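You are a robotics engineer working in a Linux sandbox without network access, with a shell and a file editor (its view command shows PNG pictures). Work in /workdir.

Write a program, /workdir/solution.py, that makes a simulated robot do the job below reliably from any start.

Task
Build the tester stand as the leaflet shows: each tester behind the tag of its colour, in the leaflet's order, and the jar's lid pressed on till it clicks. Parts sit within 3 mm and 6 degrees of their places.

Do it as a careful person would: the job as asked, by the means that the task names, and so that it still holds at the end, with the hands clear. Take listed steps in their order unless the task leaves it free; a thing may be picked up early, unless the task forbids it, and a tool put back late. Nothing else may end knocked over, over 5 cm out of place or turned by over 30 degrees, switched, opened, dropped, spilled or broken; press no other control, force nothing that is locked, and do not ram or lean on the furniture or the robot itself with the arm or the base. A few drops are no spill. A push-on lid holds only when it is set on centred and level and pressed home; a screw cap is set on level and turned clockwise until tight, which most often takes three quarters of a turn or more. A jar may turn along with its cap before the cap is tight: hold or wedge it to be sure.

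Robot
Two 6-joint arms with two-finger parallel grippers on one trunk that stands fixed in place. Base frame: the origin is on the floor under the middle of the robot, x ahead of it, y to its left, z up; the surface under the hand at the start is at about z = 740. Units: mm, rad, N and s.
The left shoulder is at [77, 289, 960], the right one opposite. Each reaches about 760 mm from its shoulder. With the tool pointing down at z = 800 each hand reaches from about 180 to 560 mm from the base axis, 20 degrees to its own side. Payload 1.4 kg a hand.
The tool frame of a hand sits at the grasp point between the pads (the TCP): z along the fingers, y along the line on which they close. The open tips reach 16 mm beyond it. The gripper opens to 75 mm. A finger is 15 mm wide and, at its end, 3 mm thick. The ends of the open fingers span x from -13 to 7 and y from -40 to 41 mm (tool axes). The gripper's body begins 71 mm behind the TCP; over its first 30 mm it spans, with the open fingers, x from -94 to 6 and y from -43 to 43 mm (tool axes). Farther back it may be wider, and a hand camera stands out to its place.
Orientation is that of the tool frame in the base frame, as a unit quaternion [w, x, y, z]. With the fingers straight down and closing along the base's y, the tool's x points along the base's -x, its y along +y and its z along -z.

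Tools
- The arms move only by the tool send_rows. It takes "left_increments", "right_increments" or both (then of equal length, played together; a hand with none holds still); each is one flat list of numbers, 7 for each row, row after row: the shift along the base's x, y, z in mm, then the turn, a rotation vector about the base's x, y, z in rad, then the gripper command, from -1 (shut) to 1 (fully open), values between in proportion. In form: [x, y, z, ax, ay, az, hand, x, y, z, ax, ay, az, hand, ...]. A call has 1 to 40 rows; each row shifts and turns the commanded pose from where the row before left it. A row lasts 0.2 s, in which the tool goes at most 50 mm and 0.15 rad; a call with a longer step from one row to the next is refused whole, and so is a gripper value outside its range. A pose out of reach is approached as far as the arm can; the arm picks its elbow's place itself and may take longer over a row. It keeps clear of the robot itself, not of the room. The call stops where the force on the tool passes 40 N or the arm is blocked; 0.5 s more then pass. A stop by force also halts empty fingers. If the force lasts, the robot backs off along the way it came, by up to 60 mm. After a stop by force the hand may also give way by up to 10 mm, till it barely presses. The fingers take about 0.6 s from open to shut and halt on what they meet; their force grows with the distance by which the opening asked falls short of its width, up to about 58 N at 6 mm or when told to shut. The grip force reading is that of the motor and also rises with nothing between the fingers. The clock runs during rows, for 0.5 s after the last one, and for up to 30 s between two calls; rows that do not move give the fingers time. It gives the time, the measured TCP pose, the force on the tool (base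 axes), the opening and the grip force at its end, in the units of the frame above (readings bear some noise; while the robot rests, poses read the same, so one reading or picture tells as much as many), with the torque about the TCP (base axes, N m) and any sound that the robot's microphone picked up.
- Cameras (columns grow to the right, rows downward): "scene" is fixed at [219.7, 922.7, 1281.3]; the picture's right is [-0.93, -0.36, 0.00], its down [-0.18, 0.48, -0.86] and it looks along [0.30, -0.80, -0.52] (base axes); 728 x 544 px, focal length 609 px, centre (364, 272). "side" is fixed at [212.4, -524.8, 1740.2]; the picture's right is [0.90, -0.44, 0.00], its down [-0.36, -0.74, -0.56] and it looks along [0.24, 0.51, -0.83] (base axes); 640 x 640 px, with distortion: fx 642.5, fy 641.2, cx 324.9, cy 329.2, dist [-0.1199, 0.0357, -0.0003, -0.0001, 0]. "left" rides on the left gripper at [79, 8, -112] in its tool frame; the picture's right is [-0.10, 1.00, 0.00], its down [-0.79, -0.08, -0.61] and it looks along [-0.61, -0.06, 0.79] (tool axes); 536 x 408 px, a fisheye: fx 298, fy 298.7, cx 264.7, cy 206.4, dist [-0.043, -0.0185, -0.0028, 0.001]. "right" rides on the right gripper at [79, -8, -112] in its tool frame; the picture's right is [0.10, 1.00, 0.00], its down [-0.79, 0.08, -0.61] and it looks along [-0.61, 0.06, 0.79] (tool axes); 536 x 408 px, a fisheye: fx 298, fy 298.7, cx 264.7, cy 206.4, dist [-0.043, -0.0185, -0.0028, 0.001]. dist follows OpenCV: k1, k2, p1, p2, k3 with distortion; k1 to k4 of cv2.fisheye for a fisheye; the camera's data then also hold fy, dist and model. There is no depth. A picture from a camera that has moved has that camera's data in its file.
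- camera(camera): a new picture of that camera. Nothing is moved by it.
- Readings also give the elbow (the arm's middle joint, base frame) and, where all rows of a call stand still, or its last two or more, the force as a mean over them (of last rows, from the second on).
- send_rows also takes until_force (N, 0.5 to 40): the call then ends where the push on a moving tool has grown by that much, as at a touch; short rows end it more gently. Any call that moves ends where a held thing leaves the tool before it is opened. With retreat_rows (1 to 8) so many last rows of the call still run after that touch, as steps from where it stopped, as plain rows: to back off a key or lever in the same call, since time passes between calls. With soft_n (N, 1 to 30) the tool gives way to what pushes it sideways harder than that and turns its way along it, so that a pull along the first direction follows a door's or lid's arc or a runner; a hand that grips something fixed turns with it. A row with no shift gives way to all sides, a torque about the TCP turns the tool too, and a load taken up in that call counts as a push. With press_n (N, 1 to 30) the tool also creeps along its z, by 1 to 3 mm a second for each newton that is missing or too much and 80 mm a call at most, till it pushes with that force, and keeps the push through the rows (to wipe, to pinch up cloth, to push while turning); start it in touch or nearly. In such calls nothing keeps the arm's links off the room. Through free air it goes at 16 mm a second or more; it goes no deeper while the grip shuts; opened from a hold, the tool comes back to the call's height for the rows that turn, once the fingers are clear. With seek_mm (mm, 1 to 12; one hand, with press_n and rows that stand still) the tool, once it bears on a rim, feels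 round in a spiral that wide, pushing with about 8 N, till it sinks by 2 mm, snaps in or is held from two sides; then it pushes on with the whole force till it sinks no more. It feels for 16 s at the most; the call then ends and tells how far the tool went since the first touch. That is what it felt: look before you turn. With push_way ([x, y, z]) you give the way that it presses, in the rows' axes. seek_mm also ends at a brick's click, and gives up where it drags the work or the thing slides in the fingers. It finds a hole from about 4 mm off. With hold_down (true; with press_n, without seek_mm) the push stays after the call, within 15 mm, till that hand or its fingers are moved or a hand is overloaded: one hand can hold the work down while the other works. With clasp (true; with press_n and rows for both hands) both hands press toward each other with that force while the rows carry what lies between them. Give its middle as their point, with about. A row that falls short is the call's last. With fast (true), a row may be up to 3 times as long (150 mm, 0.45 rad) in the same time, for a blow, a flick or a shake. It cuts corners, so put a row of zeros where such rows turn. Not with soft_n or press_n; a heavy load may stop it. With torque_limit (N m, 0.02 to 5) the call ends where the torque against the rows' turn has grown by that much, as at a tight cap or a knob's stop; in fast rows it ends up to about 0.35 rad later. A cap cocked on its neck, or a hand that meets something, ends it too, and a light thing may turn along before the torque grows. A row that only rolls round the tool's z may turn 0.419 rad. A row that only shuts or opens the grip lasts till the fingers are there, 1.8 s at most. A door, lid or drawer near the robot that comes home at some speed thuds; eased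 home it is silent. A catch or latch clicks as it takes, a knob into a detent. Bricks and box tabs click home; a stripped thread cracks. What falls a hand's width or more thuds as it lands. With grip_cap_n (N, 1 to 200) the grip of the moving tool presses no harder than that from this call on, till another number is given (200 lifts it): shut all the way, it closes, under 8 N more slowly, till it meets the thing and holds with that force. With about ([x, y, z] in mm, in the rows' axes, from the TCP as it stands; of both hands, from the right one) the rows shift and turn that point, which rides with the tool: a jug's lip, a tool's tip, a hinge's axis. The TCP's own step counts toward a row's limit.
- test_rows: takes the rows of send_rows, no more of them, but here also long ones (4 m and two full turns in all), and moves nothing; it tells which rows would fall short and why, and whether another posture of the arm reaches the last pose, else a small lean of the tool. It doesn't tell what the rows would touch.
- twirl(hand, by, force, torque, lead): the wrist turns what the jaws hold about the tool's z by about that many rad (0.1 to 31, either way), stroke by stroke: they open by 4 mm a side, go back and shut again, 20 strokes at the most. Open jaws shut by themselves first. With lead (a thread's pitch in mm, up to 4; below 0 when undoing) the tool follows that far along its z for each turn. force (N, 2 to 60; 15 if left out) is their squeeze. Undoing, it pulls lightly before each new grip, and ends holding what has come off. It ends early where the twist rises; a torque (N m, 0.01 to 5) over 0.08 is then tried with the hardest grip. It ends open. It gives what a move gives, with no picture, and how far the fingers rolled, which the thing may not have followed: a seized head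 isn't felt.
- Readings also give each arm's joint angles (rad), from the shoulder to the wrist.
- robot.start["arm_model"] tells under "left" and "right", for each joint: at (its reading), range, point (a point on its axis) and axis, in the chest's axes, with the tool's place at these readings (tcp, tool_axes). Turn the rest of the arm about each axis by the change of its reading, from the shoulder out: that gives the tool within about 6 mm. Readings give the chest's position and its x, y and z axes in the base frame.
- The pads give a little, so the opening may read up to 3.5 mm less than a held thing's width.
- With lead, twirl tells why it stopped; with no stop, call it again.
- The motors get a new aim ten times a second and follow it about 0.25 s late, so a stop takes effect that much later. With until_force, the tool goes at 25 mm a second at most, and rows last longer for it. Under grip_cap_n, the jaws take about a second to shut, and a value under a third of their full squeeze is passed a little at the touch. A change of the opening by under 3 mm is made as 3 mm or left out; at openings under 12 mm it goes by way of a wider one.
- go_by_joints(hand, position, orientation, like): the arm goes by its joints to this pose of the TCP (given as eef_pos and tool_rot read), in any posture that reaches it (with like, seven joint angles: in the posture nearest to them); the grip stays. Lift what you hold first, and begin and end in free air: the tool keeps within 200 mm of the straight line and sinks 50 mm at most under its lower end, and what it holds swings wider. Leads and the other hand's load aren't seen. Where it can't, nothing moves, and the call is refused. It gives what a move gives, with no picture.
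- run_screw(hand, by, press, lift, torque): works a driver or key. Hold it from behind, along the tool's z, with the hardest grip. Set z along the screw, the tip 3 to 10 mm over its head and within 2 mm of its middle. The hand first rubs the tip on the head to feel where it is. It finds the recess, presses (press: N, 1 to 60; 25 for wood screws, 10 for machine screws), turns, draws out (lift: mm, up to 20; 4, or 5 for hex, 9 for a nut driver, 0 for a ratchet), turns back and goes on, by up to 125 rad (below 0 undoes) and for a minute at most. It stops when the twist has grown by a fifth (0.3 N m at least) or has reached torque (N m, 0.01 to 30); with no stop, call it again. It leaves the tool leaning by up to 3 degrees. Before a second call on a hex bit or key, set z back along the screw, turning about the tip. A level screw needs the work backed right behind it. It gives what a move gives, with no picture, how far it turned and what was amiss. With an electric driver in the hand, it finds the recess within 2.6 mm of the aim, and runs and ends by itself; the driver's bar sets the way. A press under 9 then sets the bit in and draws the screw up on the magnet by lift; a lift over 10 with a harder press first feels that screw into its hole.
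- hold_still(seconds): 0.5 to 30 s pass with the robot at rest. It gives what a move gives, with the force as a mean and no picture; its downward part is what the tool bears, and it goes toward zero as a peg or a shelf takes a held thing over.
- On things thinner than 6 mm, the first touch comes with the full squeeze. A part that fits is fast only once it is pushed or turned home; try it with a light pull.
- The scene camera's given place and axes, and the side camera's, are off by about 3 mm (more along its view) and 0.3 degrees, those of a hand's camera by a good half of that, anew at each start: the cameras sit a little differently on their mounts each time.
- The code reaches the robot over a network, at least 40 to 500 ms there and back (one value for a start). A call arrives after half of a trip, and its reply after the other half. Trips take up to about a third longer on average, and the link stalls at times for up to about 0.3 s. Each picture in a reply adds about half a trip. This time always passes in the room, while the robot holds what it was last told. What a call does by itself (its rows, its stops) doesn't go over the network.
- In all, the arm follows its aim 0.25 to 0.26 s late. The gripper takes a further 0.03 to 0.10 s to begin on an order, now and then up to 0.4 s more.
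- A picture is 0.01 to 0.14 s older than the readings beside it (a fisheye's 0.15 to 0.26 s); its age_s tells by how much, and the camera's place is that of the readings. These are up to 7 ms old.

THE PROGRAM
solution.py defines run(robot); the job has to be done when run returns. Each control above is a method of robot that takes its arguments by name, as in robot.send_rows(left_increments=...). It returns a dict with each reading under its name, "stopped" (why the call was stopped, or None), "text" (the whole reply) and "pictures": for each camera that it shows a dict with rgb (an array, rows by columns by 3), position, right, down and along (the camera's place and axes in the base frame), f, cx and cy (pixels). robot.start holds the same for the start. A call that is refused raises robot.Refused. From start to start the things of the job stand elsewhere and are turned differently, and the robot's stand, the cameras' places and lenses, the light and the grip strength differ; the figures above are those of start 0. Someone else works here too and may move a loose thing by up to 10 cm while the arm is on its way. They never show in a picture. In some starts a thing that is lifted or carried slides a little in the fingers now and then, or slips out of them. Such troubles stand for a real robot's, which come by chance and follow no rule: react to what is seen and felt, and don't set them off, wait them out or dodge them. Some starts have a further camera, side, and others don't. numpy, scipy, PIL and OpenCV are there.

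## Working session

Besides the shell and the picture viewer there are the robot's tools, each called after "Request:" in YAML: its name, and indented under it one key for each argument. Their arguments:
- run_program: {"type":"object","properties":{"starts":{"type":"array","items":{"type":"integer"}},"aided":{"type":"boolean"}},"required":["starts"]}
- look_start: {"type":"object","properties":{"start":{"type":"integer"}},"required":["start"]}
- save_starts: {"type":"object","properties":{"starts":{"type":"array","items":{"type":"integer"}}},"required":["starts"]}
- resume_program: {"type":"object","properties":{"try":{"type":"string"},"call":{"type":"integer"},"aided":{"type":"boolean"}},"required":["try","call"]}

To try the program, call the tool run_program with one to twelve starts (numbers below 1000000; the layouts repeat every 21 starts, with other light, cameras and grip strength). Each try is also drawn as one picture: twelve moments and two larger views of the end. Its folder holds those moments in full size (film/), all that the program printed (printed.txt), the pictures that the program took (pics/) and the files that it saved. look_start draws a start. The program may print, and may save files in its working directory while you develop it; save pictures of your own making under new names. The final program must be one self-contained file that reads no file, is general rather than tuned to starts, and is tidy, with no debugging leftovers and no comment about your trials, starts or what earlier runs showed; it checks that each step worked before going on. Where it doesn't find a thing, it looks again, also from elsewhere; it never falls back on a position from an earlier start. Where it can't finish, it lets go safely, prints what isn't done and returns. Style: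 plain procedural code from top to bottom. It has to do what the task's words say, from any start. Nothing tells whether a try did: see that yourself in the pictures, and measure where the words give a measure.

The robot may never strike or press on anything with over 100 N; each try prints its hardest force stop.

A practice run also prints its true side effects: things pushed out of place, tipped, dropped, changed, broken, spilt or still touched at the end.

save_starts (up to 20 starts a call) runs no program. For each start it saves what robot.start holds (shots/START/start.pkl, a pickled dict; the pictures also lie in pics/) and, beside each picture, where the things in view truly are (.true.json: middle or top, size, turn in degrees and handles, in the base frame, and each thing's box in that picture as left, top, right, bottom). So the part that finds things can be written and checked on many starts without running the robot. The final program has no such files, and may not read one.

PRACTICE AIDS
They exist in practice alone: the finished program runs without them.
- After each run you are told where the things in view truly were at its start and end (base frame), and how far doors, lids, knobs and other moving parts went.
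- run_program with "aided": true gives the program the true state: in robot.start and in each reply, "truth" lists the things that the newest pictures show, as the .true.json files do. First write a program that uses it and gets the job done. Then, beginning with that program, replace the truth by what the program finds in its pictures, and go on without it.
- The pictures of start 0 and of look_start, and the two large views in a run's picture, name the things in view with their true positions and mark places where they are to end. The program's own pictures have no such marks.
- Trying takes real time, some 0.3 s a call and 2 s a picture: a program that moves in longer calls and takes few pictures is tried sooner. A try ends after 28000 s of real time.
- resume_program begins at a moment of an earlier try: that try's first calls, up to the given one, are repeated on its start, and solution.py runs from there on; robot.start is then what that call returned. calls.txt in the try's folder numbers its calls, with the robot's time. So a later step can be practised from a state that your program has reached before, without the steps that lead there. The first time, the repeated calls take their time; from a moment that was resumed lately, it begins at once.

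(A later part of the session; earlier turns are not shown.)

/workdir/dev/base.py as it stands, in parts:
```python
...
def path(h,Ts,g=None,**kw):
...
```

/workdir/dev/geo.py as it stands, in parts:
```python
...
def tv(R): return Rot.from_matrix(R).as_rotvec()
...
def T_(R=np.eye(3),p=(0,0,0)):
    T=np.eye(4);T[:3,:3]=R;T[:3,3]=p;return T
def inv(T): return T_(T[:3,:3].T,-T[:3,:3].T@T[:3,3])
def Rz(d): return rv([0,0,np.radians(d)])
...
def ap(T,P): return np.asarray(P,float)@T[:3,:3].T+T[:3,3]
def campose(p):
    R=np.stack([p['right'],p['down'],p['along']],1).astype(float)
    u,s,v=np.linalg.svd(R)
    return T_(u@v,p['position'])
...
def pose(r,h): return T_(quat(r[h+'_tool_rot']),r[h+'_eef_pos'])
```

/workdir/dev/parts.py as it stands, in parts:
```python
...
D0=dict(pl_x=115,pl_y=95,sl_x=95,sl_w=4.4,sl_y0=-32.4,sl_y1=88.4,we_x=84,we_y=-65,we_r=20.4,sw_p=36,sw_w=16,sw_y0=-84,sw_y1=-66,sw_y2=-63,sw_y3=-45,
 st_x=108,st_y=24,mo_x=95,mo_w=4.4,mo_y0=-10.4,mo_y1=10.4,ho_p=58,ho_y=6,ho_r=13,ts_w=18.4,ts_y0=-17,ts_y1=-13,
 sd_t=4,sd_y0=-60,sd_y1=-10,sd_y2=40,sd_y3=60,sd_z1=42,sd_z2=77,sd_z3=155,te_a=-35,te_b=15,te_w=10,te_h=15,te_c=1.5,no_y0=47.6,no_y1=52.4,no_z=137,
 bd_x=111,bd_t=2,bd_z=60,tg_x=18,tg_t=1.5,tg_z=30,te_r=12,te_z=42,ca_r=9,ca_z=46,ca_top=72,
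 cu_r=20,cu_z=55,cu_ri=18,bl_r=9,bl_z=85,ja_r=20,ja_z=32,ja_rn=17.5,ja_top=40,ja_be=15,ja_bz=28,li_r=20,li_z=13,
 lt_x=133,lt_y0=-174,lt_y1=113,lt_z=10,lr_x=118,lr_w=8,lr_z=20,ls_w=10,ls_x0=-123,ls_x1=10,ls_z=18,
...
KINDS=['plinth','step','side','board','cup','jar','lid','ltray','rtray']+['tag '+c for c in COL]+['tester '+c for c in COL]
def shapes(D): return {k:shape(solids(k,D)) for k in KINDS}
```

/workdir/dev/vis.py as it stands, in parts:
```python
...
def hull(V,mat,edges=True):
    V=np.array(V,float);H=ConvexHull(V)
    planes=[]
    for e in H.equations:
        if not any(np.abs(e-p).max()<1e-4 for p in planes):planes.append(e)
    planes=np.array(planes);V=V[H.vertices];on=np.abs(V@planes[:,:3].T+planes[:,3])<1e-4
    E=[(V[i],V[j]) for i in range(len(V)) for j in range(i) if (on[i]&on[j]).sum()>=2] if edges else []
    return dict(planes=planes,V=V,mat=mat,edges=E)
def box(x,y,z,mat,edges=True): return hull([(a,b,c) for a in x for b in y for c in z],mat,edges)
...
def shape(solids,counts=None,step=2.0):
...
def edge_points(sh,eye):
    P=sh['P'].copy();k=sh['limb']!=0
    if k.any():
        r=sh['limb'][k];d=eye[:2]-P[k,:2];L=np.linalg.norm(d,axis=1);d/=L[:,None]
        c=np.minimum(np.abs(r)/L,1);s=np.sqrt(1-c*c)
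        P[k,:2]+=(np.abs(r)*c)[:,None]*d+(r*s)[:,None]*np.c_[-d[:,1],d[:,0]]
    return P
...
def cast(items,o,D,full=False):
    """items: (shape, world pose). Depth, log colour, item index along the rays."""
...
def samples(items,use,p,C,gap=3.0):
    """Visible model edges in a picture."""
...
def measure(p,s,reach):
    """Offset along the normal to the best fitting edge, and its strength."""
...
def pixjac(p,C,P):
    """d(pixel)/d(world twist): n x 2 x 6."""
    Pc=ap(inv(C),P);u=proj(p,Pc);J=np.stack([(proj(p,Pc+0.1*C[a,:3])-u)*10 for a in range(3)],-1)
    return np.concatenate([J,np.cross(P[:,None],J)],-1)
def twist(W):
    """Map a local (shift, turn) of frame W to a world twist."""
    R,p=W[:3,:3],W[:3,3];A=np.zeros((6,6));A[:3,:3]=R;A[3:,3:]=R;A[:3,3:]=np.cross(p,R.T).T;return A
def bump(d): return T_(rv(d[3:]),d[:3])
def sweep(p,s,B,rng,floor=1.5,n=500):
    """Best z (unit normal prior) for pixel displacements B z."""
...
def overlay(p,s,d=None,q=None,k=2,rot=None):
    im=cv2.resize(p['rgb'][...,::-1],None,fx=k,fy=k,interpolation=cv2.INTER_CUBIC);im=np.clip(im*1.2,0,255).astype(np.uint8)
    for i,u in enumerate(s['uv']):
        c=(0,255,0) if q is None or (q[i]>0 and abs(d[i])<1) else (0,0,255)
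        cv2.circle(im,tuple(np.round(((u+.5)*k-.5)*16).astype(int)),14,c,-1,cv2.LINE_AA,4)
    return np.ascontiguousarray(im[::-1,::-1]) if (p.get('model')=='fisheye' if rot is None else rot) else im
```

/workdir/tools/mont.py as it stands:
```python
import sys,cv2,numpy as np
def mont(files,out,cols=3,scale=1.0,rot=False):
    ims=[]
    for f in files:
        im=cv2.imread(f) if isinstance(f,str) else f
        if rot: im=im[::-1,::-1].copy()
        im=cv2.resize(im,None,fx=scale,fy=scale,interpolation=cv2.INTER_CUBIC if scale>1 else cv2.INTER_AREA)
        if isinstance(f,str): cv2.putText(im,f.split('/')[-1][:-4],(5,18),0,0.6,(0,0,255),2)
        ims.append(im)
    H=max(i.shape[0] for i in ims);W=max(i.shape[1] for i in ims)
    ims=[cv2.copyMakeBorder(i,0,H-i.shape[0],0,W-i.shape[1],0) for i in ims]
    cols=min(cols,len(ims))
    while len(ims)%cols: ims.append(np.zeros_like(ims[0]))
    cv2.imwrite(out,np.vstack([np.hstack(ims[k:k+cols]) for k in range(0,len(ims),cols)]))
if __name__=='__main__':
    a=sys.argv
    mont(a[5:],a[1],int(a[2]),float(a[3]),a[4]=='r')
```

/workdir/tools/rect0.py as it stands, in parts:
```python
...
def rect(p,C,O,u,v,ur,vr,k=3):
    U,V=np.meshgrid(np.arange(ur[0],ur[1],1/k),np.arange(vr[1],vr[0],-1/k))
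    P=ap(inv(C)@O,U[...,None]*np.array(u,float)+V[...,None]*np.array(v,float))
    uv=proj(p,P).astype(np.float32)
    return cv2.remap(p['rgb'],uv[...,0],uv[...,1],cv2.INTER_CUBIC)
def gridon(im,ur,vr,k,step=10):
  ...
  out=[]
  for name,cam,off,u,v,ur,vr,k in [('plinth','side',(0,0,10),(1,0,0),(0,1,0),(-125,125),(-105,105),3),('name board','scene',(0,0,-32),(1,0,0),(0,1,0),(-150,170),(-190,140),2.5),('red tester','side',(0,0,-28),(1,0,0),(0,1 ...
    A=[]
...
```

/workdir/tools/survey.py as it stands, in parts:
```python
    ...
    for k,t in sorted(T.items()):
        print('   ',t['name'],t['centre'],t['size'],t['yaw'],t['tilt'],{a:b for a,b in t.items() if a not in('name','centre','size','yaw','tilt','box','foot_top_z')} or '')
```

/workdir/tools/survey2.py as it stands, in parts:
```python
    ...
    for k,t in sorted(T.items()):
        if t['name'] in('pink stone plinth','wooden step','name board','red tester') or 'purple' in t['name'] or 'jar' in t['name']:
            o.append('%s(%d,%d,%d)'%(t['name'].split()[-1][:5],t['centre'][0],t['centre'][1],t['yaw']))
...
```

View /workdir/viz/a.png

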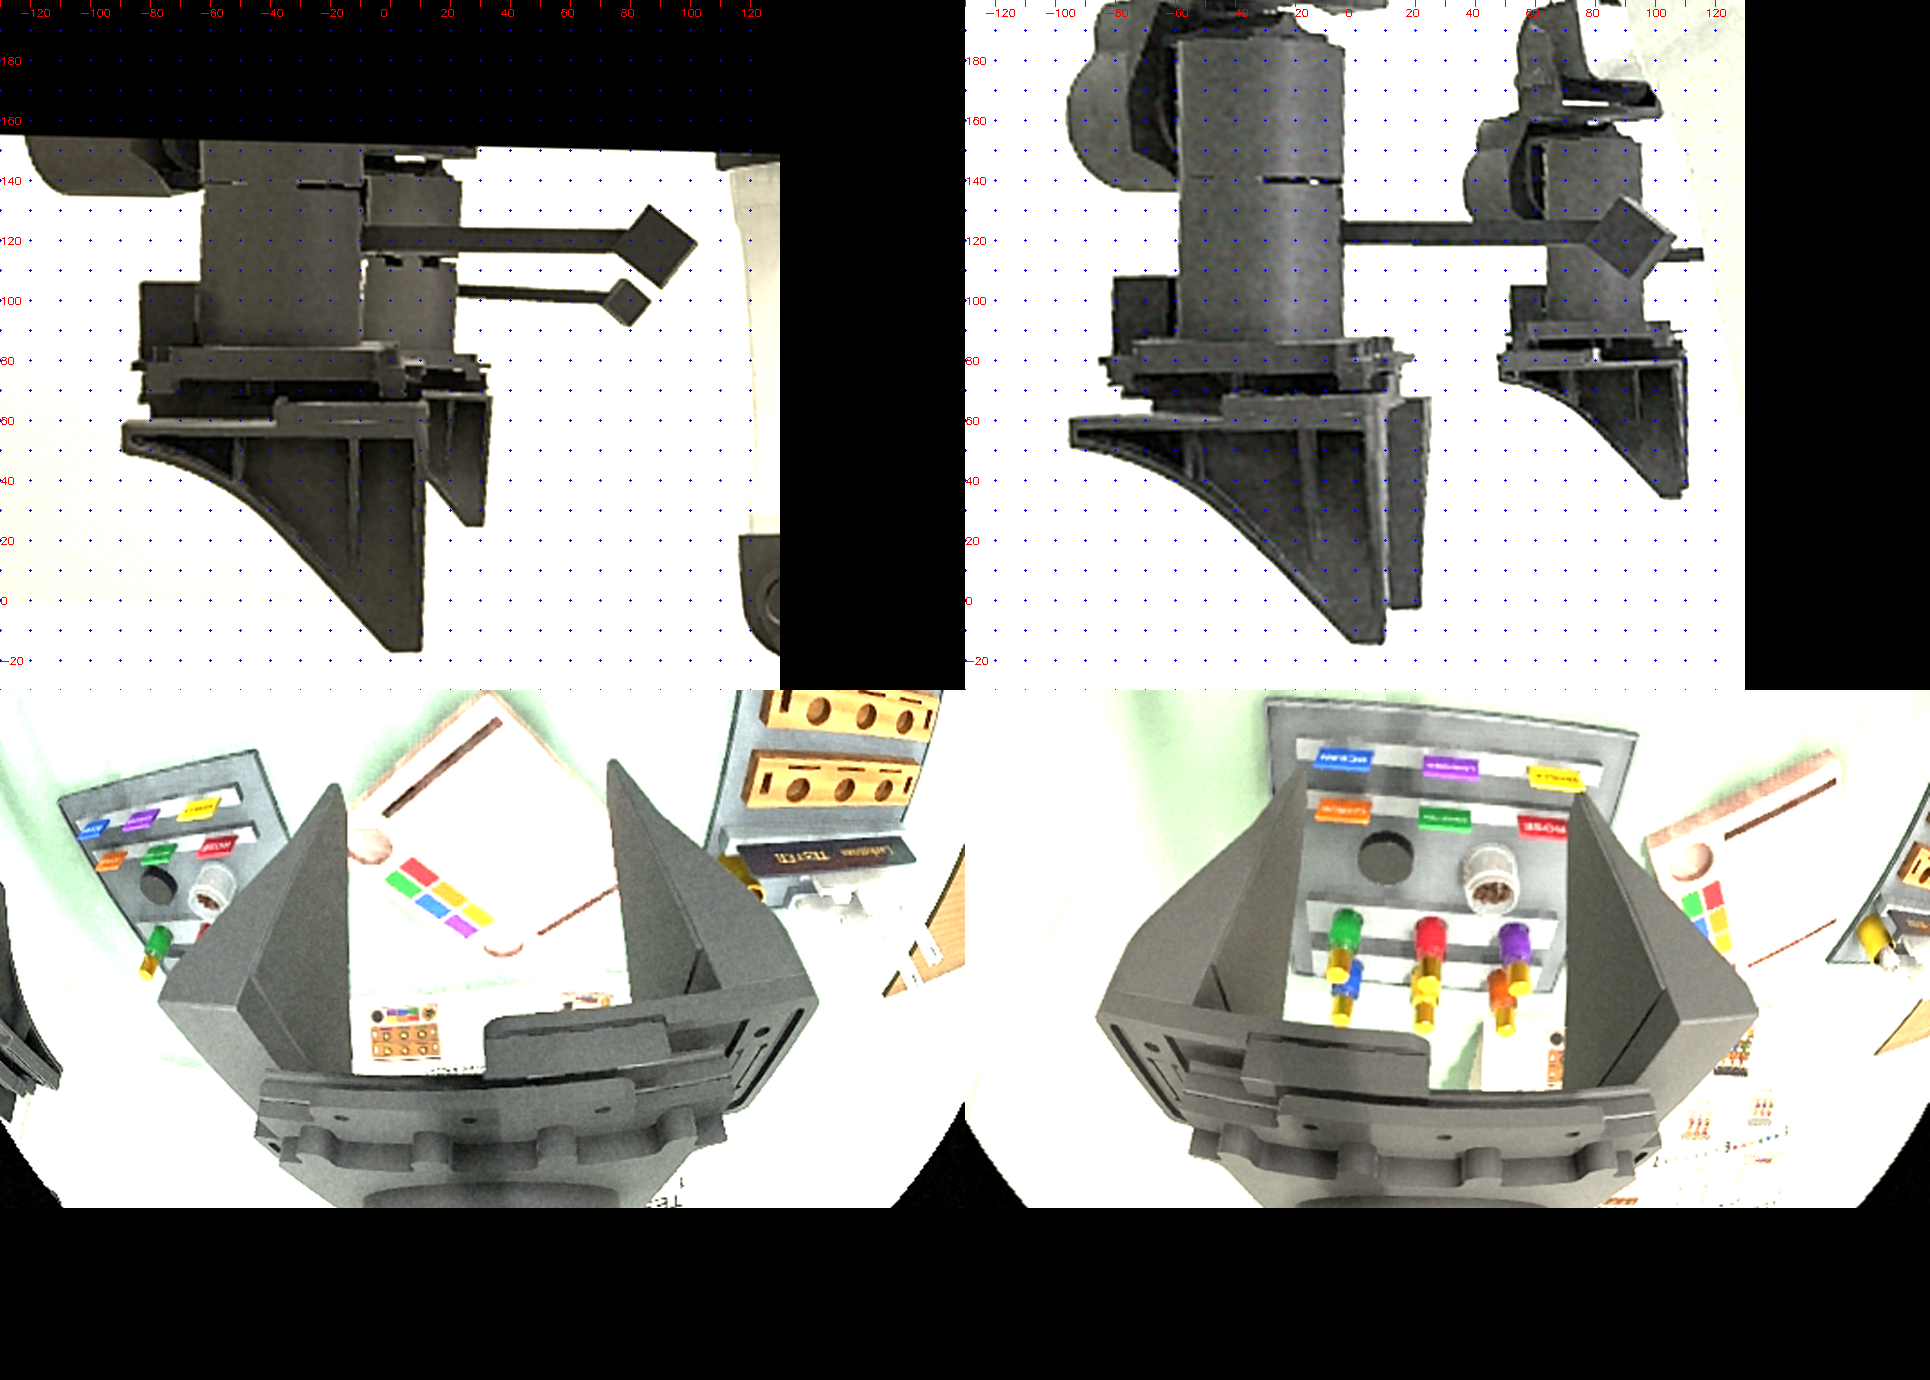

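```bash
cd /workdir; python3 - <<'E'
import sys;sys.path[:0]=['dev','tools']
from rect0 import *
from mont import mont
out=[]
for h in('left','right'):
    A=[];B=[]
    for s in range(40):
        st=pickle.load(open(f'shots/{s}/start.pkl','rb'));p=st['pictures'][h]
        E=pose(st,h);ur=(-80,80);vr=(-25,110)
        X=inv(E)@campose(p);A.append(X)
        B.append(rect(p,campose(p),E@T_(p=(6.5,0,0)),(0,1,0),(0,0,-1),ur,vr,6))
    A=np.array(A);print(h,A[:,:3,3].mean(0).round(2),A[:,:3,3].std(0).round(2),Rot.from_matrix(A[:,:3,:3]).mean().as_rotvec().round(4),np.degrees(Rot.from_matrix(A[:,:3,:3]).as_rotvec().std(0)).round(2))
    out.append(gridon(np.median(B,0)*2.2,ur,vr,6))
mont(out,'viz/a.png',2)
E
```

```text
left [  78.97    7.69 -111.95] [0.24 0.27 0.14] [-0.4965 -0.5473  1.6012] [0.07 0.07 0.07]
right [  78.93   -7.79 -112.74] [0.46 0.49 0.14] [-0.5336 -0.4839  1.4154] [0.08 0.07 0.08]
```

View /workdir/viz/a.png

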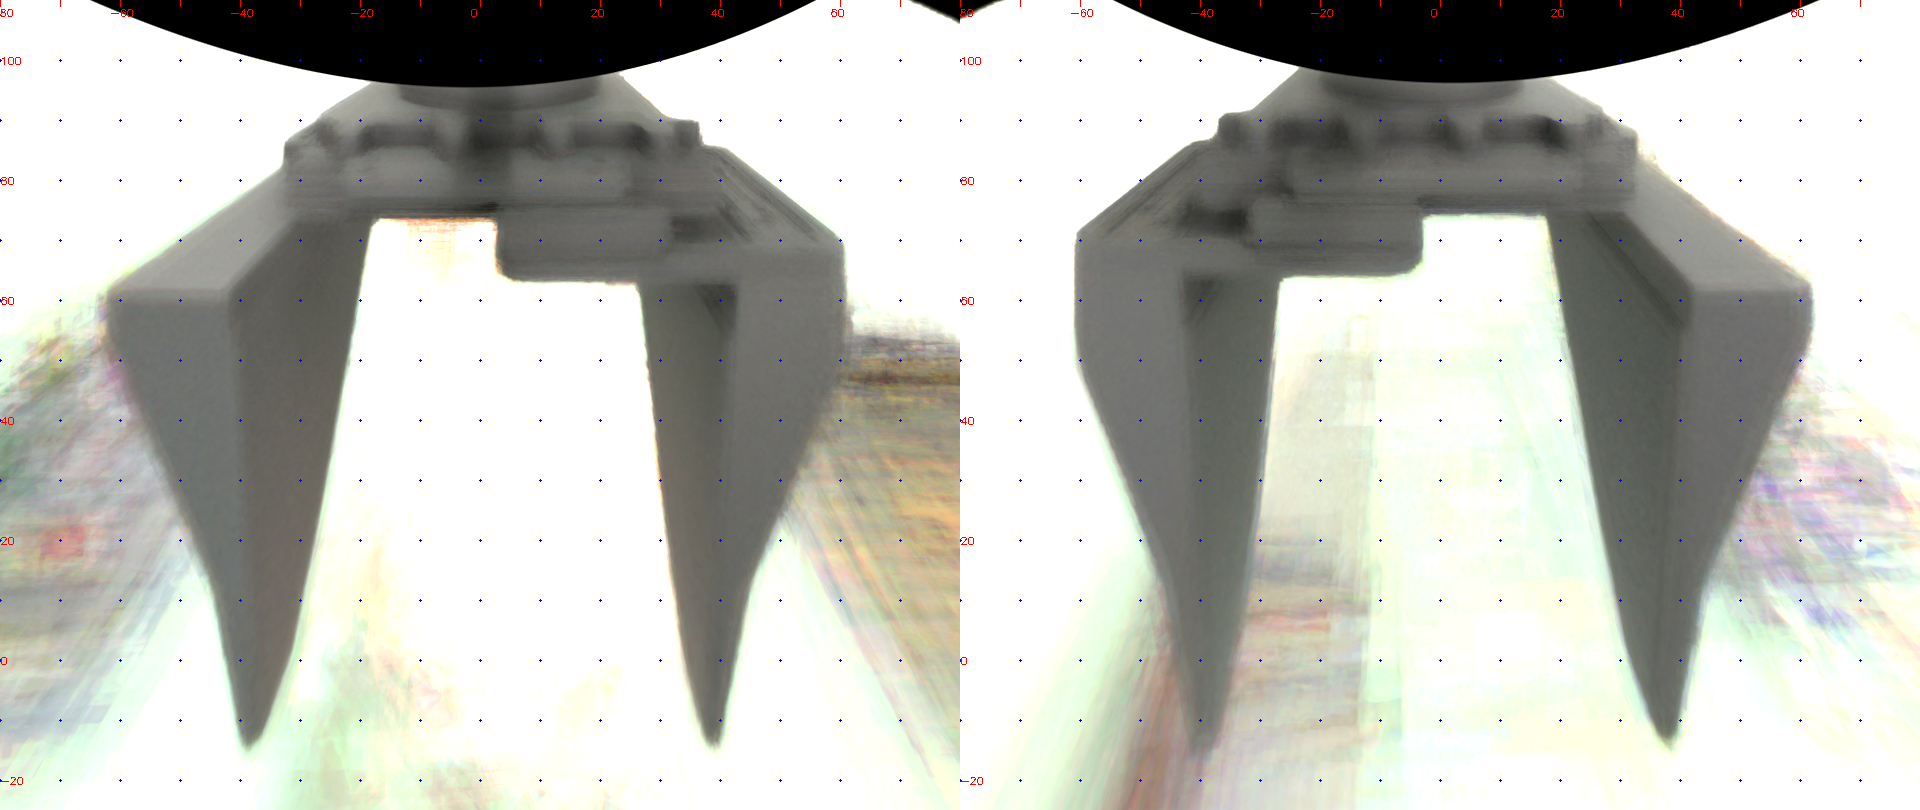

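```bash
cd /workdir; cat >> dev/parts.py <<'E'
D0.update(fi_z=15.5,fi_x=6.5,fi_xb=-3,fi_i0=0,fi_o0=2.2,fi_z1=-12,fi_i1=1.0,fi_o1=7.5,fi_xb1=-28,fi_z2=-50,fi_i2=3.3,fi_o2=23.5,fi_xb2=-68)
def finger(sg,D):
    d=type('d',(),D)
    lv=[(d.fi_z,d.fi_i0,d.fi_o0,d.fi_xb),(d.fi_z1,d.fi_i1,d.fi_o1,d.fi_xb1),(d.fi_z2,d.fi_i2,d.fi_o2,d.fi_xb2)]
    ring=[[(x,sg*y,z) for x in(d.fi_x,xb) for y in(i,o)] for z,i,o,xb in lv]
    return [hull(ring[0]+ring[1],'finger'),hull(ring[1]+ring[2],'finger'),box((-94,7),(sg*3.3,sg*24),(-70,-50),'finger',False)]
def palm(): return [box((-90,8),(-44,44),(-88,-62),'finger',False),box((-75,-5),(-30,30),(-190,-88),'finger',False)]
_solids=solids
def solids(kind,D):
    if kind=='finger+':return finger(1,D)
    if kind=='finger-':return finger(-1,D)
    if kind=='palm':return palm()
    return _solids(kind,D)
KINDS+=['finger+','finger-','palm']
E
cat > tools/ba0.py <<'E'
import sys;sys.path[:0]=['dev','tools']
from parts import *
from mont import mont
import pickle,time
np.set_printoptions(precision=2,suppress=True,linewidth=200)
def objects(tr):
    O=[]
    for t in tr:
        n=t['name'];k={'pink stone plinth':'plinth','stepped side':'side','wooden step':'step','name board':'board'}.get(n) or (n.split()[-1]+' '+n.split()[0])
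        O.append([k,T_(Rz(t['yaw']),t['centre'][:2]+[t['foot_top_z'][0]])])
    g=lambda k:[o[1] for o in O if o[0]==k][0]
    L=g('board')@T_(p=(0,0,-8));R=g('tester red')@T_(p=(0,0,-8))
    O+=[['ltray',L],['rtray',R],['tag purple',R@T_(p=(0,-154,8))],['tester purple',R@T_(p=(-70,0,8))],['jar',R@T_(p=(-40,-62,6))],['lid',R@T_(p=(40,-62,6))],['cup',L@T_(p=(95,75,6))]]
    return O
def hand_items(SH,E,op): return [(SH['finger+'],E@T_(p=(0,op/2,0))),(SH['finger-'],E@T_(p=(0,-op/2,0))),(SH['palm'],E)]
def fitcam(items,p,C,sig,rng,X=None,SH=None,op=75):
    C0=C;P=np.diag(np.array(sig)**2);x=np.zeros(6)
    for it,reach in enumerate([0,0,4,3,2,2]):
        its=items+(hand_items(SH,C@inv(X),op) if X is not None else [])
        s=samples(its,range(len(items)),p,C);J=-pixjac(p,C,s['P'])@twist(C)
        if reach==0:
            Lc=np.diag(sig)*(1 if it==0 else 0.25);z,sc=sweep(p,s,J@Lc,rng);dx=Lc@z
        else:
            d,q=measure(p,s,reach);H=np.einsum('na,nak->nk',s['n'],J);dx=np.zeros(6)
            for _ in range(4):
                w=q*np.where(s['clean'],1,0.2)/(1+((d-H@dx)/(0.3*reach))**2)
                dx=np.linalg.solve(H.T*w@H+np.linalg.inv(P),H.T*w@d-np.linalg.solve(P,x))
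        x=x+dx;C=C@bump(dx)
    return C,s,d,q
if __name__=='__main__':
  SH=shapes(D0);rng=np.random.default_rng(0);runs=[]
  for run in sys.argv[1:]:
    L=pickle.load(open(f'runs/{run}/log.pkl','rb'));st=L[0][1];O=objects(st['truth']);items=[(SH[k],W) for k,W in O];V=[];ims=[]
    for l in L:
        if l[0]!='pic':continue
        _,c,p,r,_=l;C0=campose(p);t=time.time();hand=c in('left','right')
        X=inv(pose(r,c))@C0 if hand else None
        C,s,d,q=fitcam(items,p,C0,[8,8,8,.05,.05,.04] if hand else [3,3,5,.006,.006,.006],rng,X,SH)
        ok=((q>0)&(abs(d)<1)).mean()
        V.append(dict(cam=c,p={k:v for k,v in p.items() if isinstance(k,str)},r=r,C=C,X=X,ok=ok))
        im=overlay(p,s,d,q,1);cv2.putText(im,'%d %.2f'%(len(V)-1,ok),(5,20),0,.7,(0,0,255),2);ims.append(im)
    print(run,time.time()-t,np.array([v['ok'] for v in V]))
    runs.append(dict(name=run,O=O,V=V,st=st))
    mont(ims[1:60:5],f'viz/ba_{run}.png',4,0.9)
  pickle.dump(runs,open('ba0.pkl','wb'))
E
time python3 tools/ba0.py 007_start1 007_start4 007_start13
```

```text
007_start1 0.3715536594390869 [0.73 0.71 0.68 0.67 0.68 0.87 0.93 0.81 0.84 0.71 0.6  0.59 0.54 0.49 0.57 0.51 0.64 0.62 0.59 0.72 0.64 0.53 0.49 0.59 0.55 0.48 0.63 0.59 0.64 0.53 0.57 0.63 0.56 0.46 0.59 0.66 0.66 0.78 0.78
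 0.68 0.63 0.73 0.7  0.44 0.56 0.64 0.57 0.61 0.54 0.64 0.65 0.63 0.65 0.55 0.61 0.62 0.66 0.67 0.65 0.68 0.57 0.54 0.58 0.65 0.66]
007_start4 0.4234440326690674 [0.69 0.65 0.74 0.82 0.79 0.8  0.77 0.73 0.76 0.79 0.56 0.55 0.63 0.53 0.58 0.63 0.64 0.64 0.56 0.57 0.57 0.52 0.53 0.62 0.62 0.61 0.56 0.65 0.56 0.62 0.59 0.55 0.48 0.69 0.55 0.69 0.69 0.85 0.74
 0.7  0.82 0.71 0.65 0.62 0.63 0.59 0.56 0.46 0.58 0.52 0.5  0.59 0.64 0.59 0.64 0.62 0.58 0.56 0.57 0.59 0.58 0.65 0.6  0.69 0.62]
007_start13 0.39788818359375 [0.74 0.71 0.87 0.84 0.76 0.86 0.69 0.74 0.72 0.78 0.77 0.79 0.63 0.56 0.73 0.69 0.66 0.64 0.63 0.59 0.69 0.65 0.64 0.65 0.69 0.65 0.55 0.51 0.56 0.54 0.55 0.64 0.58 0.6  0.43 0.55 0.73 0.7  0.73
 0.74 0.75 0.74 0.77 0.65 0.64 0.64 0.56 0.5  0.57 0.55 0.63 0.51 0.54 0.49 0.61 0.57 0.55 0.54 0.58 0.68 0.61 0.56 0.59 0.57 0.74]
real	1m8.997s
user	1m10.200s
sys	0m1.897s
```

View /workdir/viz/ba_007_start1.png

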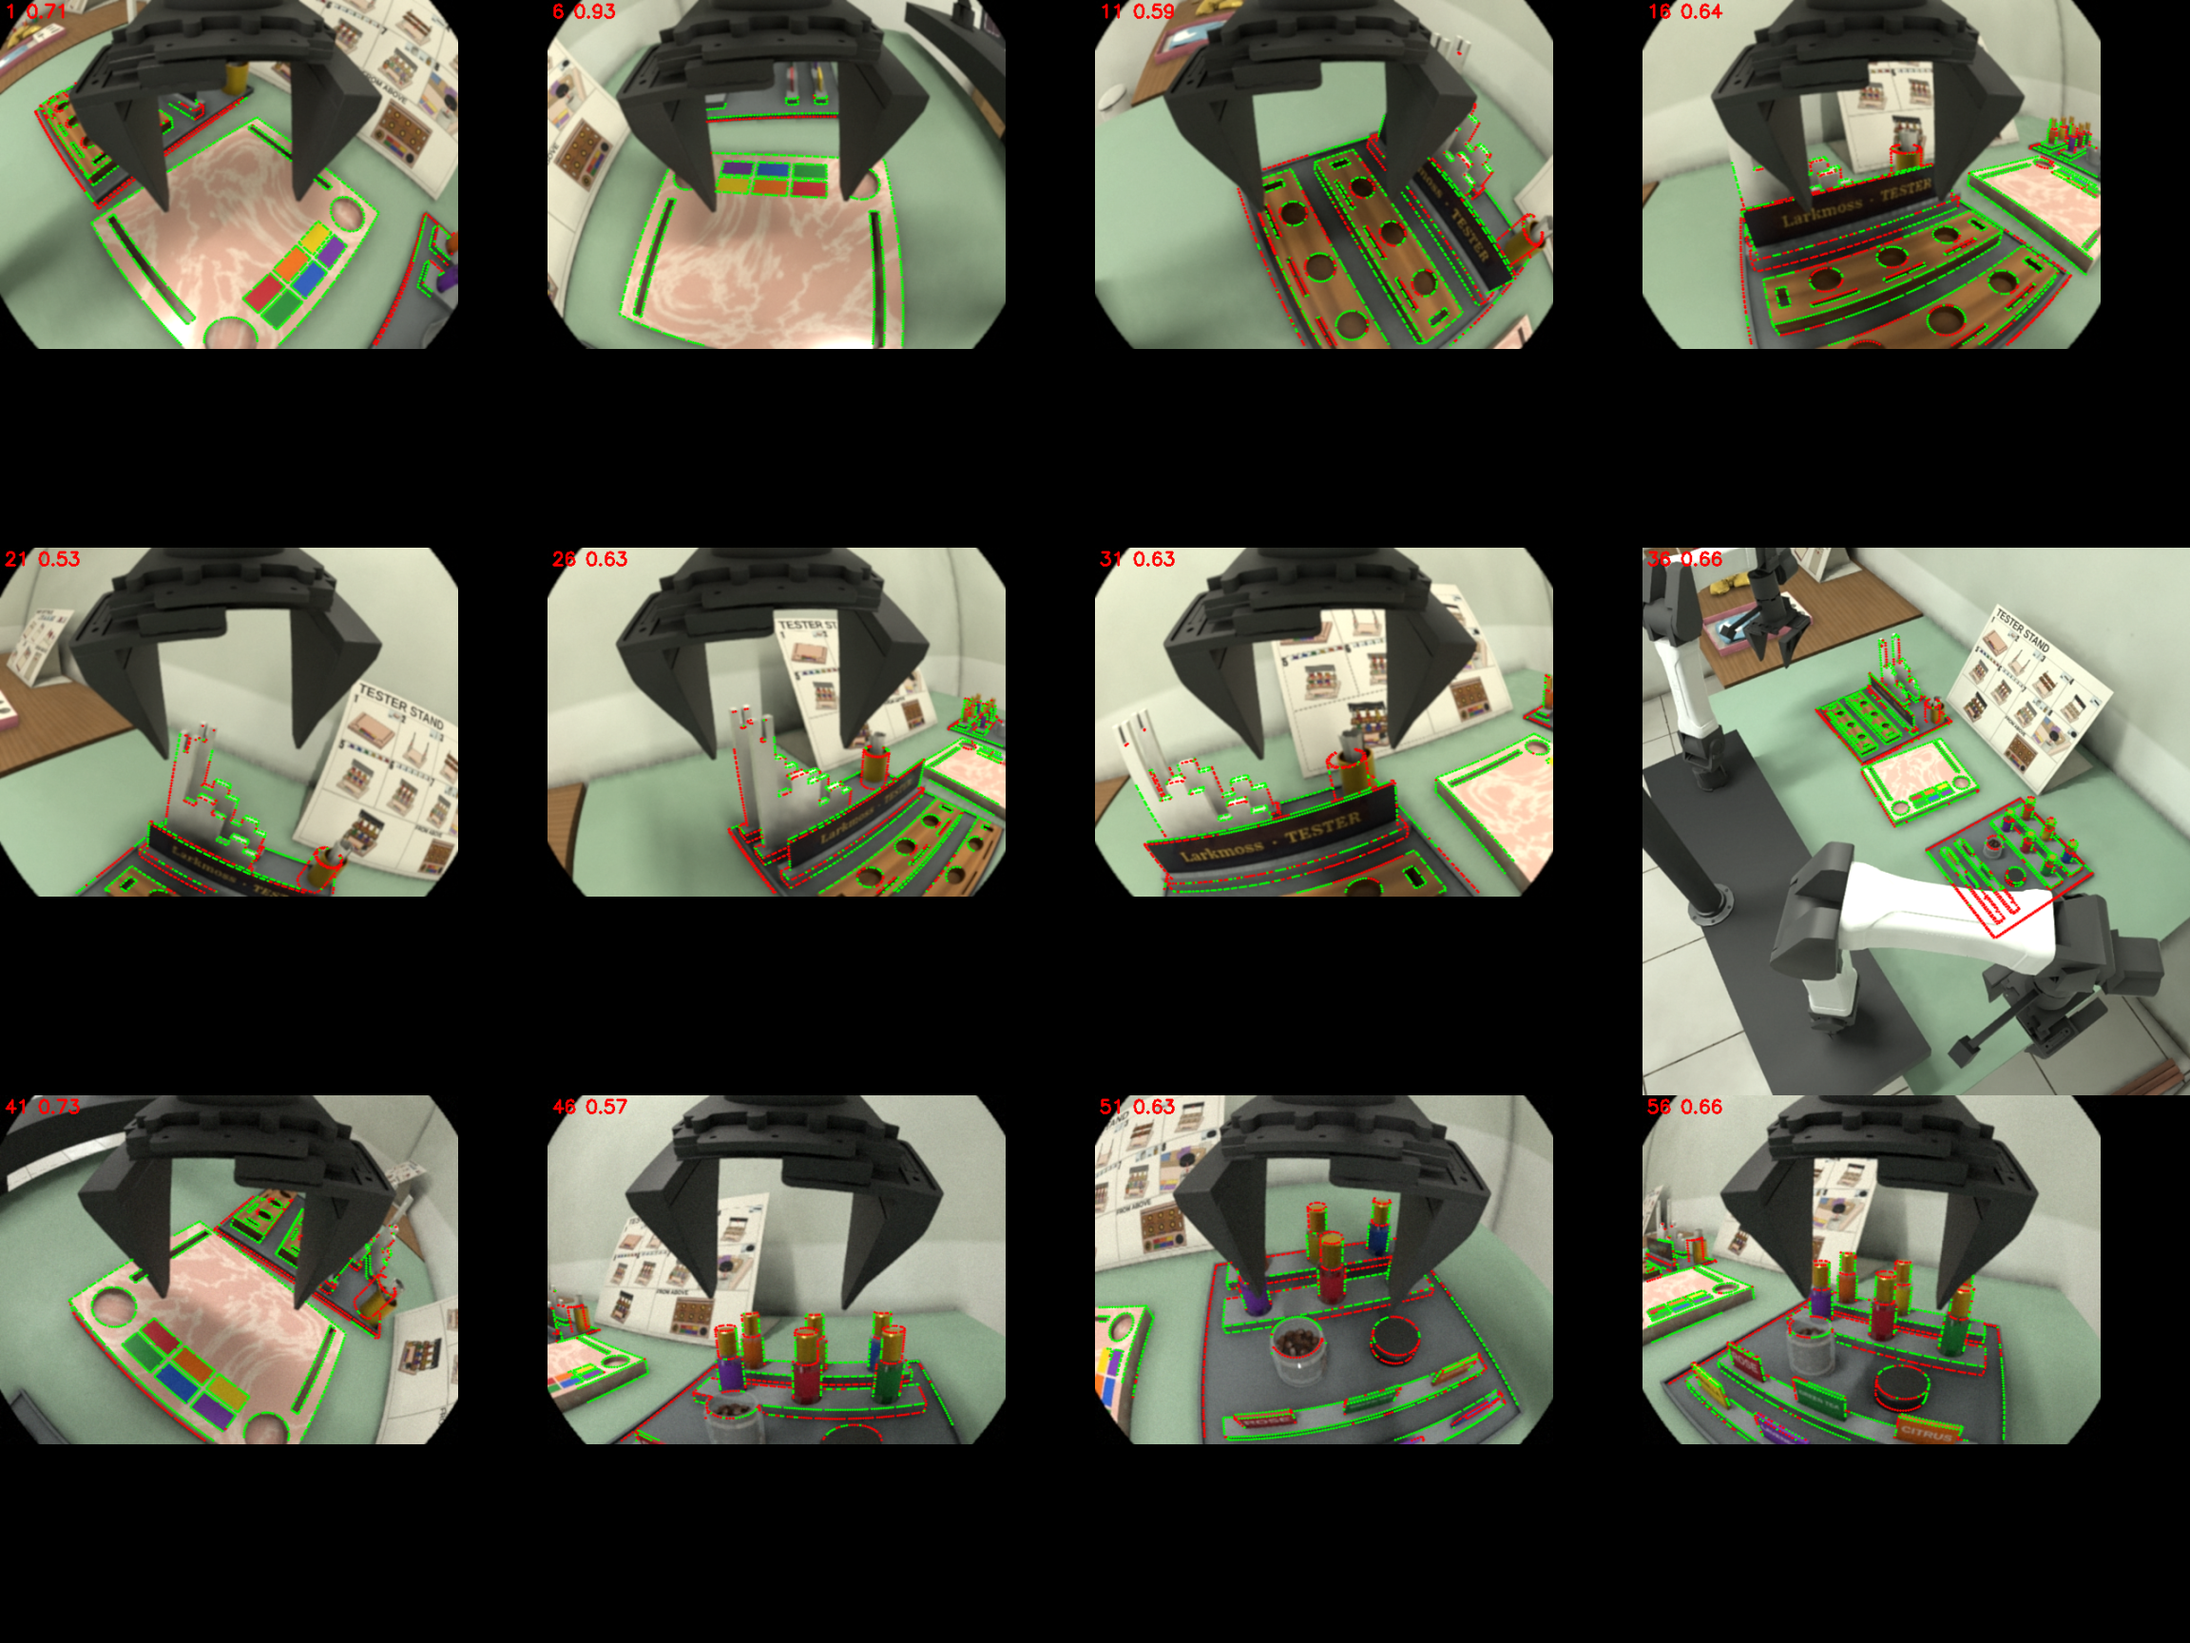

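```bash
cd /workdir; cat > tools/ba1.py <<'E'
from ba0 import *
import json,os
runs=pickle.load(open(sys.argv[1],'rb'))
D=dict(D0)
if os.path.exists('dims.json'):D.update({k:v for k,v in json.load(open('dims.json')).items() if k in D})
FIX={'pl_x','pl_y','bl_r','bl_z','ja_be','ja_bz','te_c','fi_z1','fi_z2','fi_x','fi_i0','lt_z'}
names=[k for k in D if k not in FIX]
def dimjac(D):
    SH=shapes(D);dS={k:[] for k in KINDS}
    for k in KINDS:
        if k.split()[-1] in COL[1:]:dS[k]=dS[k.split()[0]+' red'];continue
        src=repr([s['V'].tolist() for s in SH[k]['solids']])
        for j,n in enumerate(names):
            D2=dict(D);D2[n]+=0.02;so=solids(k,D2)
            if repr([s['V'].tolist() for s in so])!=src:
                try:
                    s2=shape(so,SH[k]['counts'])
                    if len(s2['P'])==len(SH[k]['P']):dS[k].append((j,s2))
                except IndexError:print('topo',k,n)
    return SH,dS
for reach in map(float,sys.argv[2].split(',')):
    SH,dS=dimjac(D);nd=len(names);N=nd;meas=[]
    for R in runs:
        R['io']=N;N+=6*len(R['O']);R['ix']=N;N+=12;R['ic']=N;N+=6*len(R['V'])
        R.setdefault('O0',[o[1].copy() for o in R['O']])
        R.setdefault('X',{h:[v['X'] for v in R['V'] if v['cam']==h][0].copy() for h in('left','right')});R.setdefault('X0',dict(R['X']))
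    for R in runs:
        for vi,v in enumerate(R['V']):
            p=dict(v['p']);C=v['C'];items=[(SH[k],W) for k,W in R['O']];kinds=[k for k,W in R['O']];no=len(items)
            if v['X'] is not None:items+=hand_items(SH,C@inv(R['X'][v['cam']]),v['r'][v['cam']+'_opening']);kinds+=['finger+','finger-']
            s=samples(items,range(len(kinds)),p,C);d,q=measure(p,s,reach);v['ok']=((q>0)&(abs(d)<1)).mean()
            J=np.einsum('na,nak->nk',s['n'],pixjac(p,C,s['P']))
            for k in np.unique(s['k']):
                m=(s['k']==k)&(q>0);W=items[k][1];eye=ap(inv(W),C[:3,3])
                if m.sum()<3:continue
                if k<no:cols=[-J[m]@twist(C),J[m]@twist(W)];idx=list(R['ic']+6*vi+np.arange(6))+list(R['io']+6*k+np.arange(6))
                else:cols=[-J[m]@twist(C)];idx=list(R['ix']+6*(v['cam']=='right')+np.arange(6))
                P0=edge_points(items[k][0],eye)[s['i'][m]]
                for j,s2 in dS[kinds[k]]:
                    cols.append((((edge_points(s2,eye)[s['i'][m]]-P0)/0.02@W[:3,:3].T)*J[m,:3]).sum(1)[:,None]);idx.append(j)
                w=q[m]*np.where(s['clean'][m],1,0.1)*(0.3 if 'tray' in kinds[k] else 1)*(0.1 if k>=no else 1)
                meas.append((np.array(idx),np.hstack(cols),d[m],w,kinds[k]))
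    prior=np.zeros(N);x0=np.zeros(N);prior[:nd]=1/2.0**2
    for R in runs:
        for k,(kind,W) in enumerate(R['O']):
            i=R['io']+6*k;e=inv(R['O0'][k])@W;x0[i:i+6]=np.r_[e[:3,3],tv(e[:3,:3])]
            xy=10 if kind in('jar','lid','cup') else 0.5
            prior[i:i+6]=1/np.array([xy,xy,.02,.0003,.0003,.006])**2
        for a,h in enumerate(('left','right')):
            i=R['ix']+6*a;e=inv(R['X0'][h])@R['X'][h];x0[i:i+6]=np.r_[e[:3,3],tv(e[:3,:3])];prior[i:i+6]=1/np.array([1.5,1.5,1.5,.003,.003,.003])**2
        prior[R['ic']:R['ic']+6*len(R['V'])]=np.tile(1/np.array([5,5,5,.03,.03,.03])**2,len(R['V']))
    x=np.zeros(N)
    for it in range(5):
        A=np.diag(prior);b=-prior*x0
        for idx,H,d,w,_ in meas:
            ww=w/(1+((d-H@x[idx])/(0.25*reach))**2);A[np.ix_(idx,idx)]+=H.T*ww@H;b[idx]+=H.T*ww@d
        x=np.linalg.solve(A,b)
    for j,n in enumerate(names):D[n]+=x[j]
    for R in runs:
        for k,o in enumerate(R['O']):o[1]=o[1]@bump(x[R['io']+6*k:][:6])
        for a,h in enumerate(('left','right')):R['X'][h]=R['X'][h]@bump(x[R['ix']+6*a:][:6])
        for k,v in enumerate(R['V']):v['C']=v['C']@bump(x[R['ic']+6*k:][:6])
    res={}
    for idx,H,d,w,k in meas:res.setdefault(k.split()[0],[]).append((d-H@x[idx])[w>0.09])
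    print(reach,np.mean([v['ok'] for R in runs for v in R['V']]),{k:round(float(np.median(abs(np.concatenate(v)))),2) for k,v in res.items()})
print(', '.join('%s=%.2f'%kv for kv in D.items()))
for R in runs:
    g=lambda k:[o[1] for o in R['O'] if o[0]==k][0]
    print([(inv(g(a))@g(b))[:2,3] for a,b in(('rtray','jar'),('rtray','lid'),('ltray','cup'))],[R['X'][h][:3,3] for h in R['X']])
json.dump(D,open('dims.json','w'));pickle.dump(runs,open('ba1.pkl','wb'))
E
time python3 tools/ba1.py ba0.pkl 7,6,5,4,3,2,2
```

```text
7.0 0.5933960601378201 {'plinth': 0.18, 'side': 0.37, 'step': 0.21, 'board': 0.63, 'tag': 0.28, 'tester': 0.36, 'ltray': 0.85, 'rtray': 0.36, 'jar': 0.65, 'cup': 2.22, 'finger+': 0.15, 'finger-': 0.17, 'lid': 0.39}
6.0 0.774048611039566 {'plinth': 0.17, 'side': 0.34, 'step': 0.2, 'board': 0.57, 'tester': 0.34, 'ltray': 0.67, 'rtray': 0.33, 'jar': 0.44, 'finger+': 0.12, 'finger-': 0.12, 'tag': 0.27, 'cup': 0.79, 'lid': 0.35}
5.0 0.7880936925133474 {'plinth': 0.16, 'side': 0.32, 'step': 0.2, 'board': 0.49, 'tester': 0.34, 'ltray': 0.62, 'rtray': 0.31, 'jar': 0.41, 'finger+': 0.11, 'finger-': 0.12, 'tag': 0.25, 'cup': 0.56, 'lid': 0.34}
4.0 0.7925700807096077 {'plinth': 0.16, 'side': 0.28, 'step': 0.19, 'board': 0.42, 'tester': 0.33, 'ltray': 0.56, 'rtray': 0.28, 'jar': 0.36, 'finger+': 0.11, 'finger-': 0.11, 'tag': 0.25, 'cup': 0.5, 'lid': 0.33}
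3.0 0.7953114668598118 {'plinth': 0.15, 'side': 0.25, 'step': 0.19, 'board': 0.34, 'tester': 0.32, 'ltray': 0.49, 'rtray': 0.26, 'jar': 0.32, 'finger+': 0.11, 'finger-': 0.11, 'tag': 0.24, 'cup': 0.46, 'lid': 0.32}
2.0 0.7948316767180212 {'plinth': 0.15, 'side': 0.23, 'step': 0.18, 'board': 0.26, 'tester': 0.32, 'ltray': 0.4, 'rtray': 0.23, 'jar': 0.27, 'finger+': 0.11, 'finger-': 0.11, 'tag': 0.22, 'cup': 0.43, 'lid': 0.29}
2.0 0.7929753976440906 {'plinth': 0.15, 'side': 0.23, 'step': 0.18, 'board': 0.26, 'tester': 0.31, 'ltray': 0.39, 'rtray': 0.23, 'jar': 0.27, 'finger+': 0.11, 'finger-': 0.11, 'tag': 0.22, 'cup': 0.43, 'lid': 0.3}
pl_x=115.00, pl_y=95.00, sl_x=94.98, sl_w=4.18, sl_y0=-32.30, sl_y1=88.06, we_x=83.89, we_y=-65.04, we_r=20.39, sw_p=36.03, sw_w=16.31, sw_y0=-83.92, sw_y1=-66.19, sw_y2=-62.98, sw_y3=-45.20, st_x=108.08, st_y=24.04, mo_x=95.13, mo_w=4.34, mo_y0=-10.31, mo_y1=10.30, ho_p=58.06, ho_y=7.01, ho_r=12.93, ts_w=18.39, ts_y0=-17.71, ts_y1=-14.21, sd_t=4.22, sd_y0=-59.71, sd_y1=-9.63, sd_y2=40.58, sd_y3=60.40, sd_z1=41.63, sd_z2=75.66, sd_z3=154.91, te_a=-34.68, te_b=15.41, te_w=9.80, te_h=13.98, te_c=1.50, no_y0=47.47, no_y1=53.25, no_z=134.03, bd_x=110.76, bd_t=1.87, bd_z=59.39, tg_x=17.75, tg_t=1.43, tg_z=29.83, te_r=12.18, te_z=42.14, ca_r=8.60, ca_z=50.05, ca_top=71.14, cu_r=18.77, cu_z=49.90, cu_ri=17.34, bl_r=9.00, bl_z=85.00, ja_r=19.97, ja_z=31.99, ja_rn=18.27, ja_top=41.88, ja_be=15.00, ja_bz=28.00, li_r=21.00, li_z=13.50, lt_x=129.68, lt_y0=-169.76, lt_y1=109.74, lt_z=10.00, lr_x=120.18, lr_w=9.32, lr_z=27.40, ls_w=11.01, ls_x0=-122.96, ls_x1=13.43, ls_z=19.55, rt_x=129.16, rt_y0=-183.41, rt_y1=96.70, rr_x=105.06, rr_w=18.18, rr_z=17.75, rg_w=8.01, rg_z=15.78, rg_y=-114.05, rg_y2=-154.04, fi_z=14.85, fi_x=6.50, fi_xb=-5.80, fi_i0=0.00, fi_o0=2.58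, fi_z1=-12.00, fi_i1=0.29, fi_o1=7.47, fi_xb1=-27.11, fi_z2=-50.00, fi_i2=4.49, fi_o2=23.32, fi_xb2=-67.49
[array([-40.13, -63.95]), array([ 39.91, -64.15]), array([106.3 ,  83.86])] [array([  78.61,    7.69, -111.49]), array([  76.96,   -8.77, -111.07])]
[array([-40.13, -64.01]), array([ 39.7, -64.2]), array([106.54,  67.76])] [array([  82.83,    6.94, -113.24]), array([  81.18,   -7.33, -110.06])]
[array([-37.13, -63.86]), array([ 39.76, -64.17]), array([91.4 , 69.02])] [array([  81.78,    7.9 , -116.24]), array([  80.68,   -8.23, -115.37])]
real	1m21.768s
user	1m21.278s
sys	0m0.662s
```

```bash
cd /workdir; cat > tools/rect1.py <<'E'
from ba0 import *
from rect0 import gridon
import json
runs=pickle.load(open('ba1.pkl','rb'));D=dict(D0);D.update(json.load(open('dims.json')));SH=shapes(D)
def avg(kind,off,u,v,ur,vr,k,facing=False,maxd=330,minc=0.6,rs=None,which=0):
    U,V=np.meshgrid(np.arange(ur[0],ur[1],1/k),np.arange(vr[1],vr[0],-1/k));acc=0;ws=0
    for R in (runs if rs is None else [runs[i] for i in rs]):
        W=[o[1] for o in R['O'] if o[0]==kind][which]@T_(p=off)
        for w in R['V']:
            if w['X'] is None:continue
            e=ap(inv(W),w['C'][:3,3]);uu=np.array(u,float);vv=np.array(v,float)
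            if facing:uu=np.array([-e[1],e[0],0])/np.hypot(*e[:2])
            c=abs(np.cross(uu,vv)@e)/np.linalg.norm(e)
            if np.linalg.norm(e)>maxd or c<minc:continue
            P=ap(W,U[...,None]*uu+V[...,None]*vv);Pc=ap(inv(w['C']),P);uv=pix(w['p'],Pc).astype(np.float32)
            im=cv2.remap(w['p']['rgb'],uv[...,0],uv[...,1],cv2.INTER_CUBIC).astype(float)
            ok=(uv[...,0]>2)&(uv[...,0]<533)&(uv[...,1]>2)&(uv[...,1]<405)&(Pc[...,2]>0.55*np.linalg.norm(Pc,axis=-1))
            d=P[::4,::4]-w['C'][:3,3];sh=d.shape[:2];d=d.reshape(-1,3);d/=np.linalg.norm(d,axis=1)[:,None]
            who=cast(hand_items(SH,w['C']@inv(R['X'][w['cam']]),75),w['C'][:3,3],d)[2].reshape(sh)
            ok&=cv2.resize(cv2.erode((who<0).astype(np.uint8),np.ones((5,5))),U.shape[::-1])>0
            wt=ok*(c*200/np.linalg.norm(e))**4;acc=acc+im*wt[...,None];ws=ws+wt
    return gridon(acc/(ws[...,None]+1e-9)*1.35,ur,vr,k)
if __name__=='__main__':
  X,Y,Z=np.eye(3)
  a=[avg('side',(-4,0,100),Y,Z,(-70,70),(-80,65),5,minc=.55),avg('tester red',(0,0,36),X,Z,(-22,22),(-45,45),8,True,minc=.75),avg('jar',(0,0,20),X,Z,(-30,30),(-45,45),8,True,minc=.6),avg('cup',(0,0,45),X,Z,(-35,35),(-60,60),6,True,minc=.6,rs=[0])]
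  b=[avg('ltray',(0,0,6),X,Y,(-145,145),(-185,125),2.6,maxd=380,minc=.7,rs=[1,2]),avg('rtray',(0,0,16),X,Y,(-145,145),(-195,115),2.6,maxd=380,minc=.6)]
  def row(L):
    H=max(i.shape[0] for i in L);return np.hstack([cv2.copyMakeBorder(i,0,H-i.shape[0],0,0,0) for i in L])
  a,b=row(a),row(b);Wd=max(a.shape[1],b.shape[1])
  cv2.imwrite('viz/a.png',np.vstack([cv2.copyMakeBorder(i,0,0,0,Wd-i.shape[1],0) for i in(a,b)]))
E
time python3 tools/rect1.py
```

```text
real	0m12.726s
user	0m13.130s
sys	0m0.643s
```

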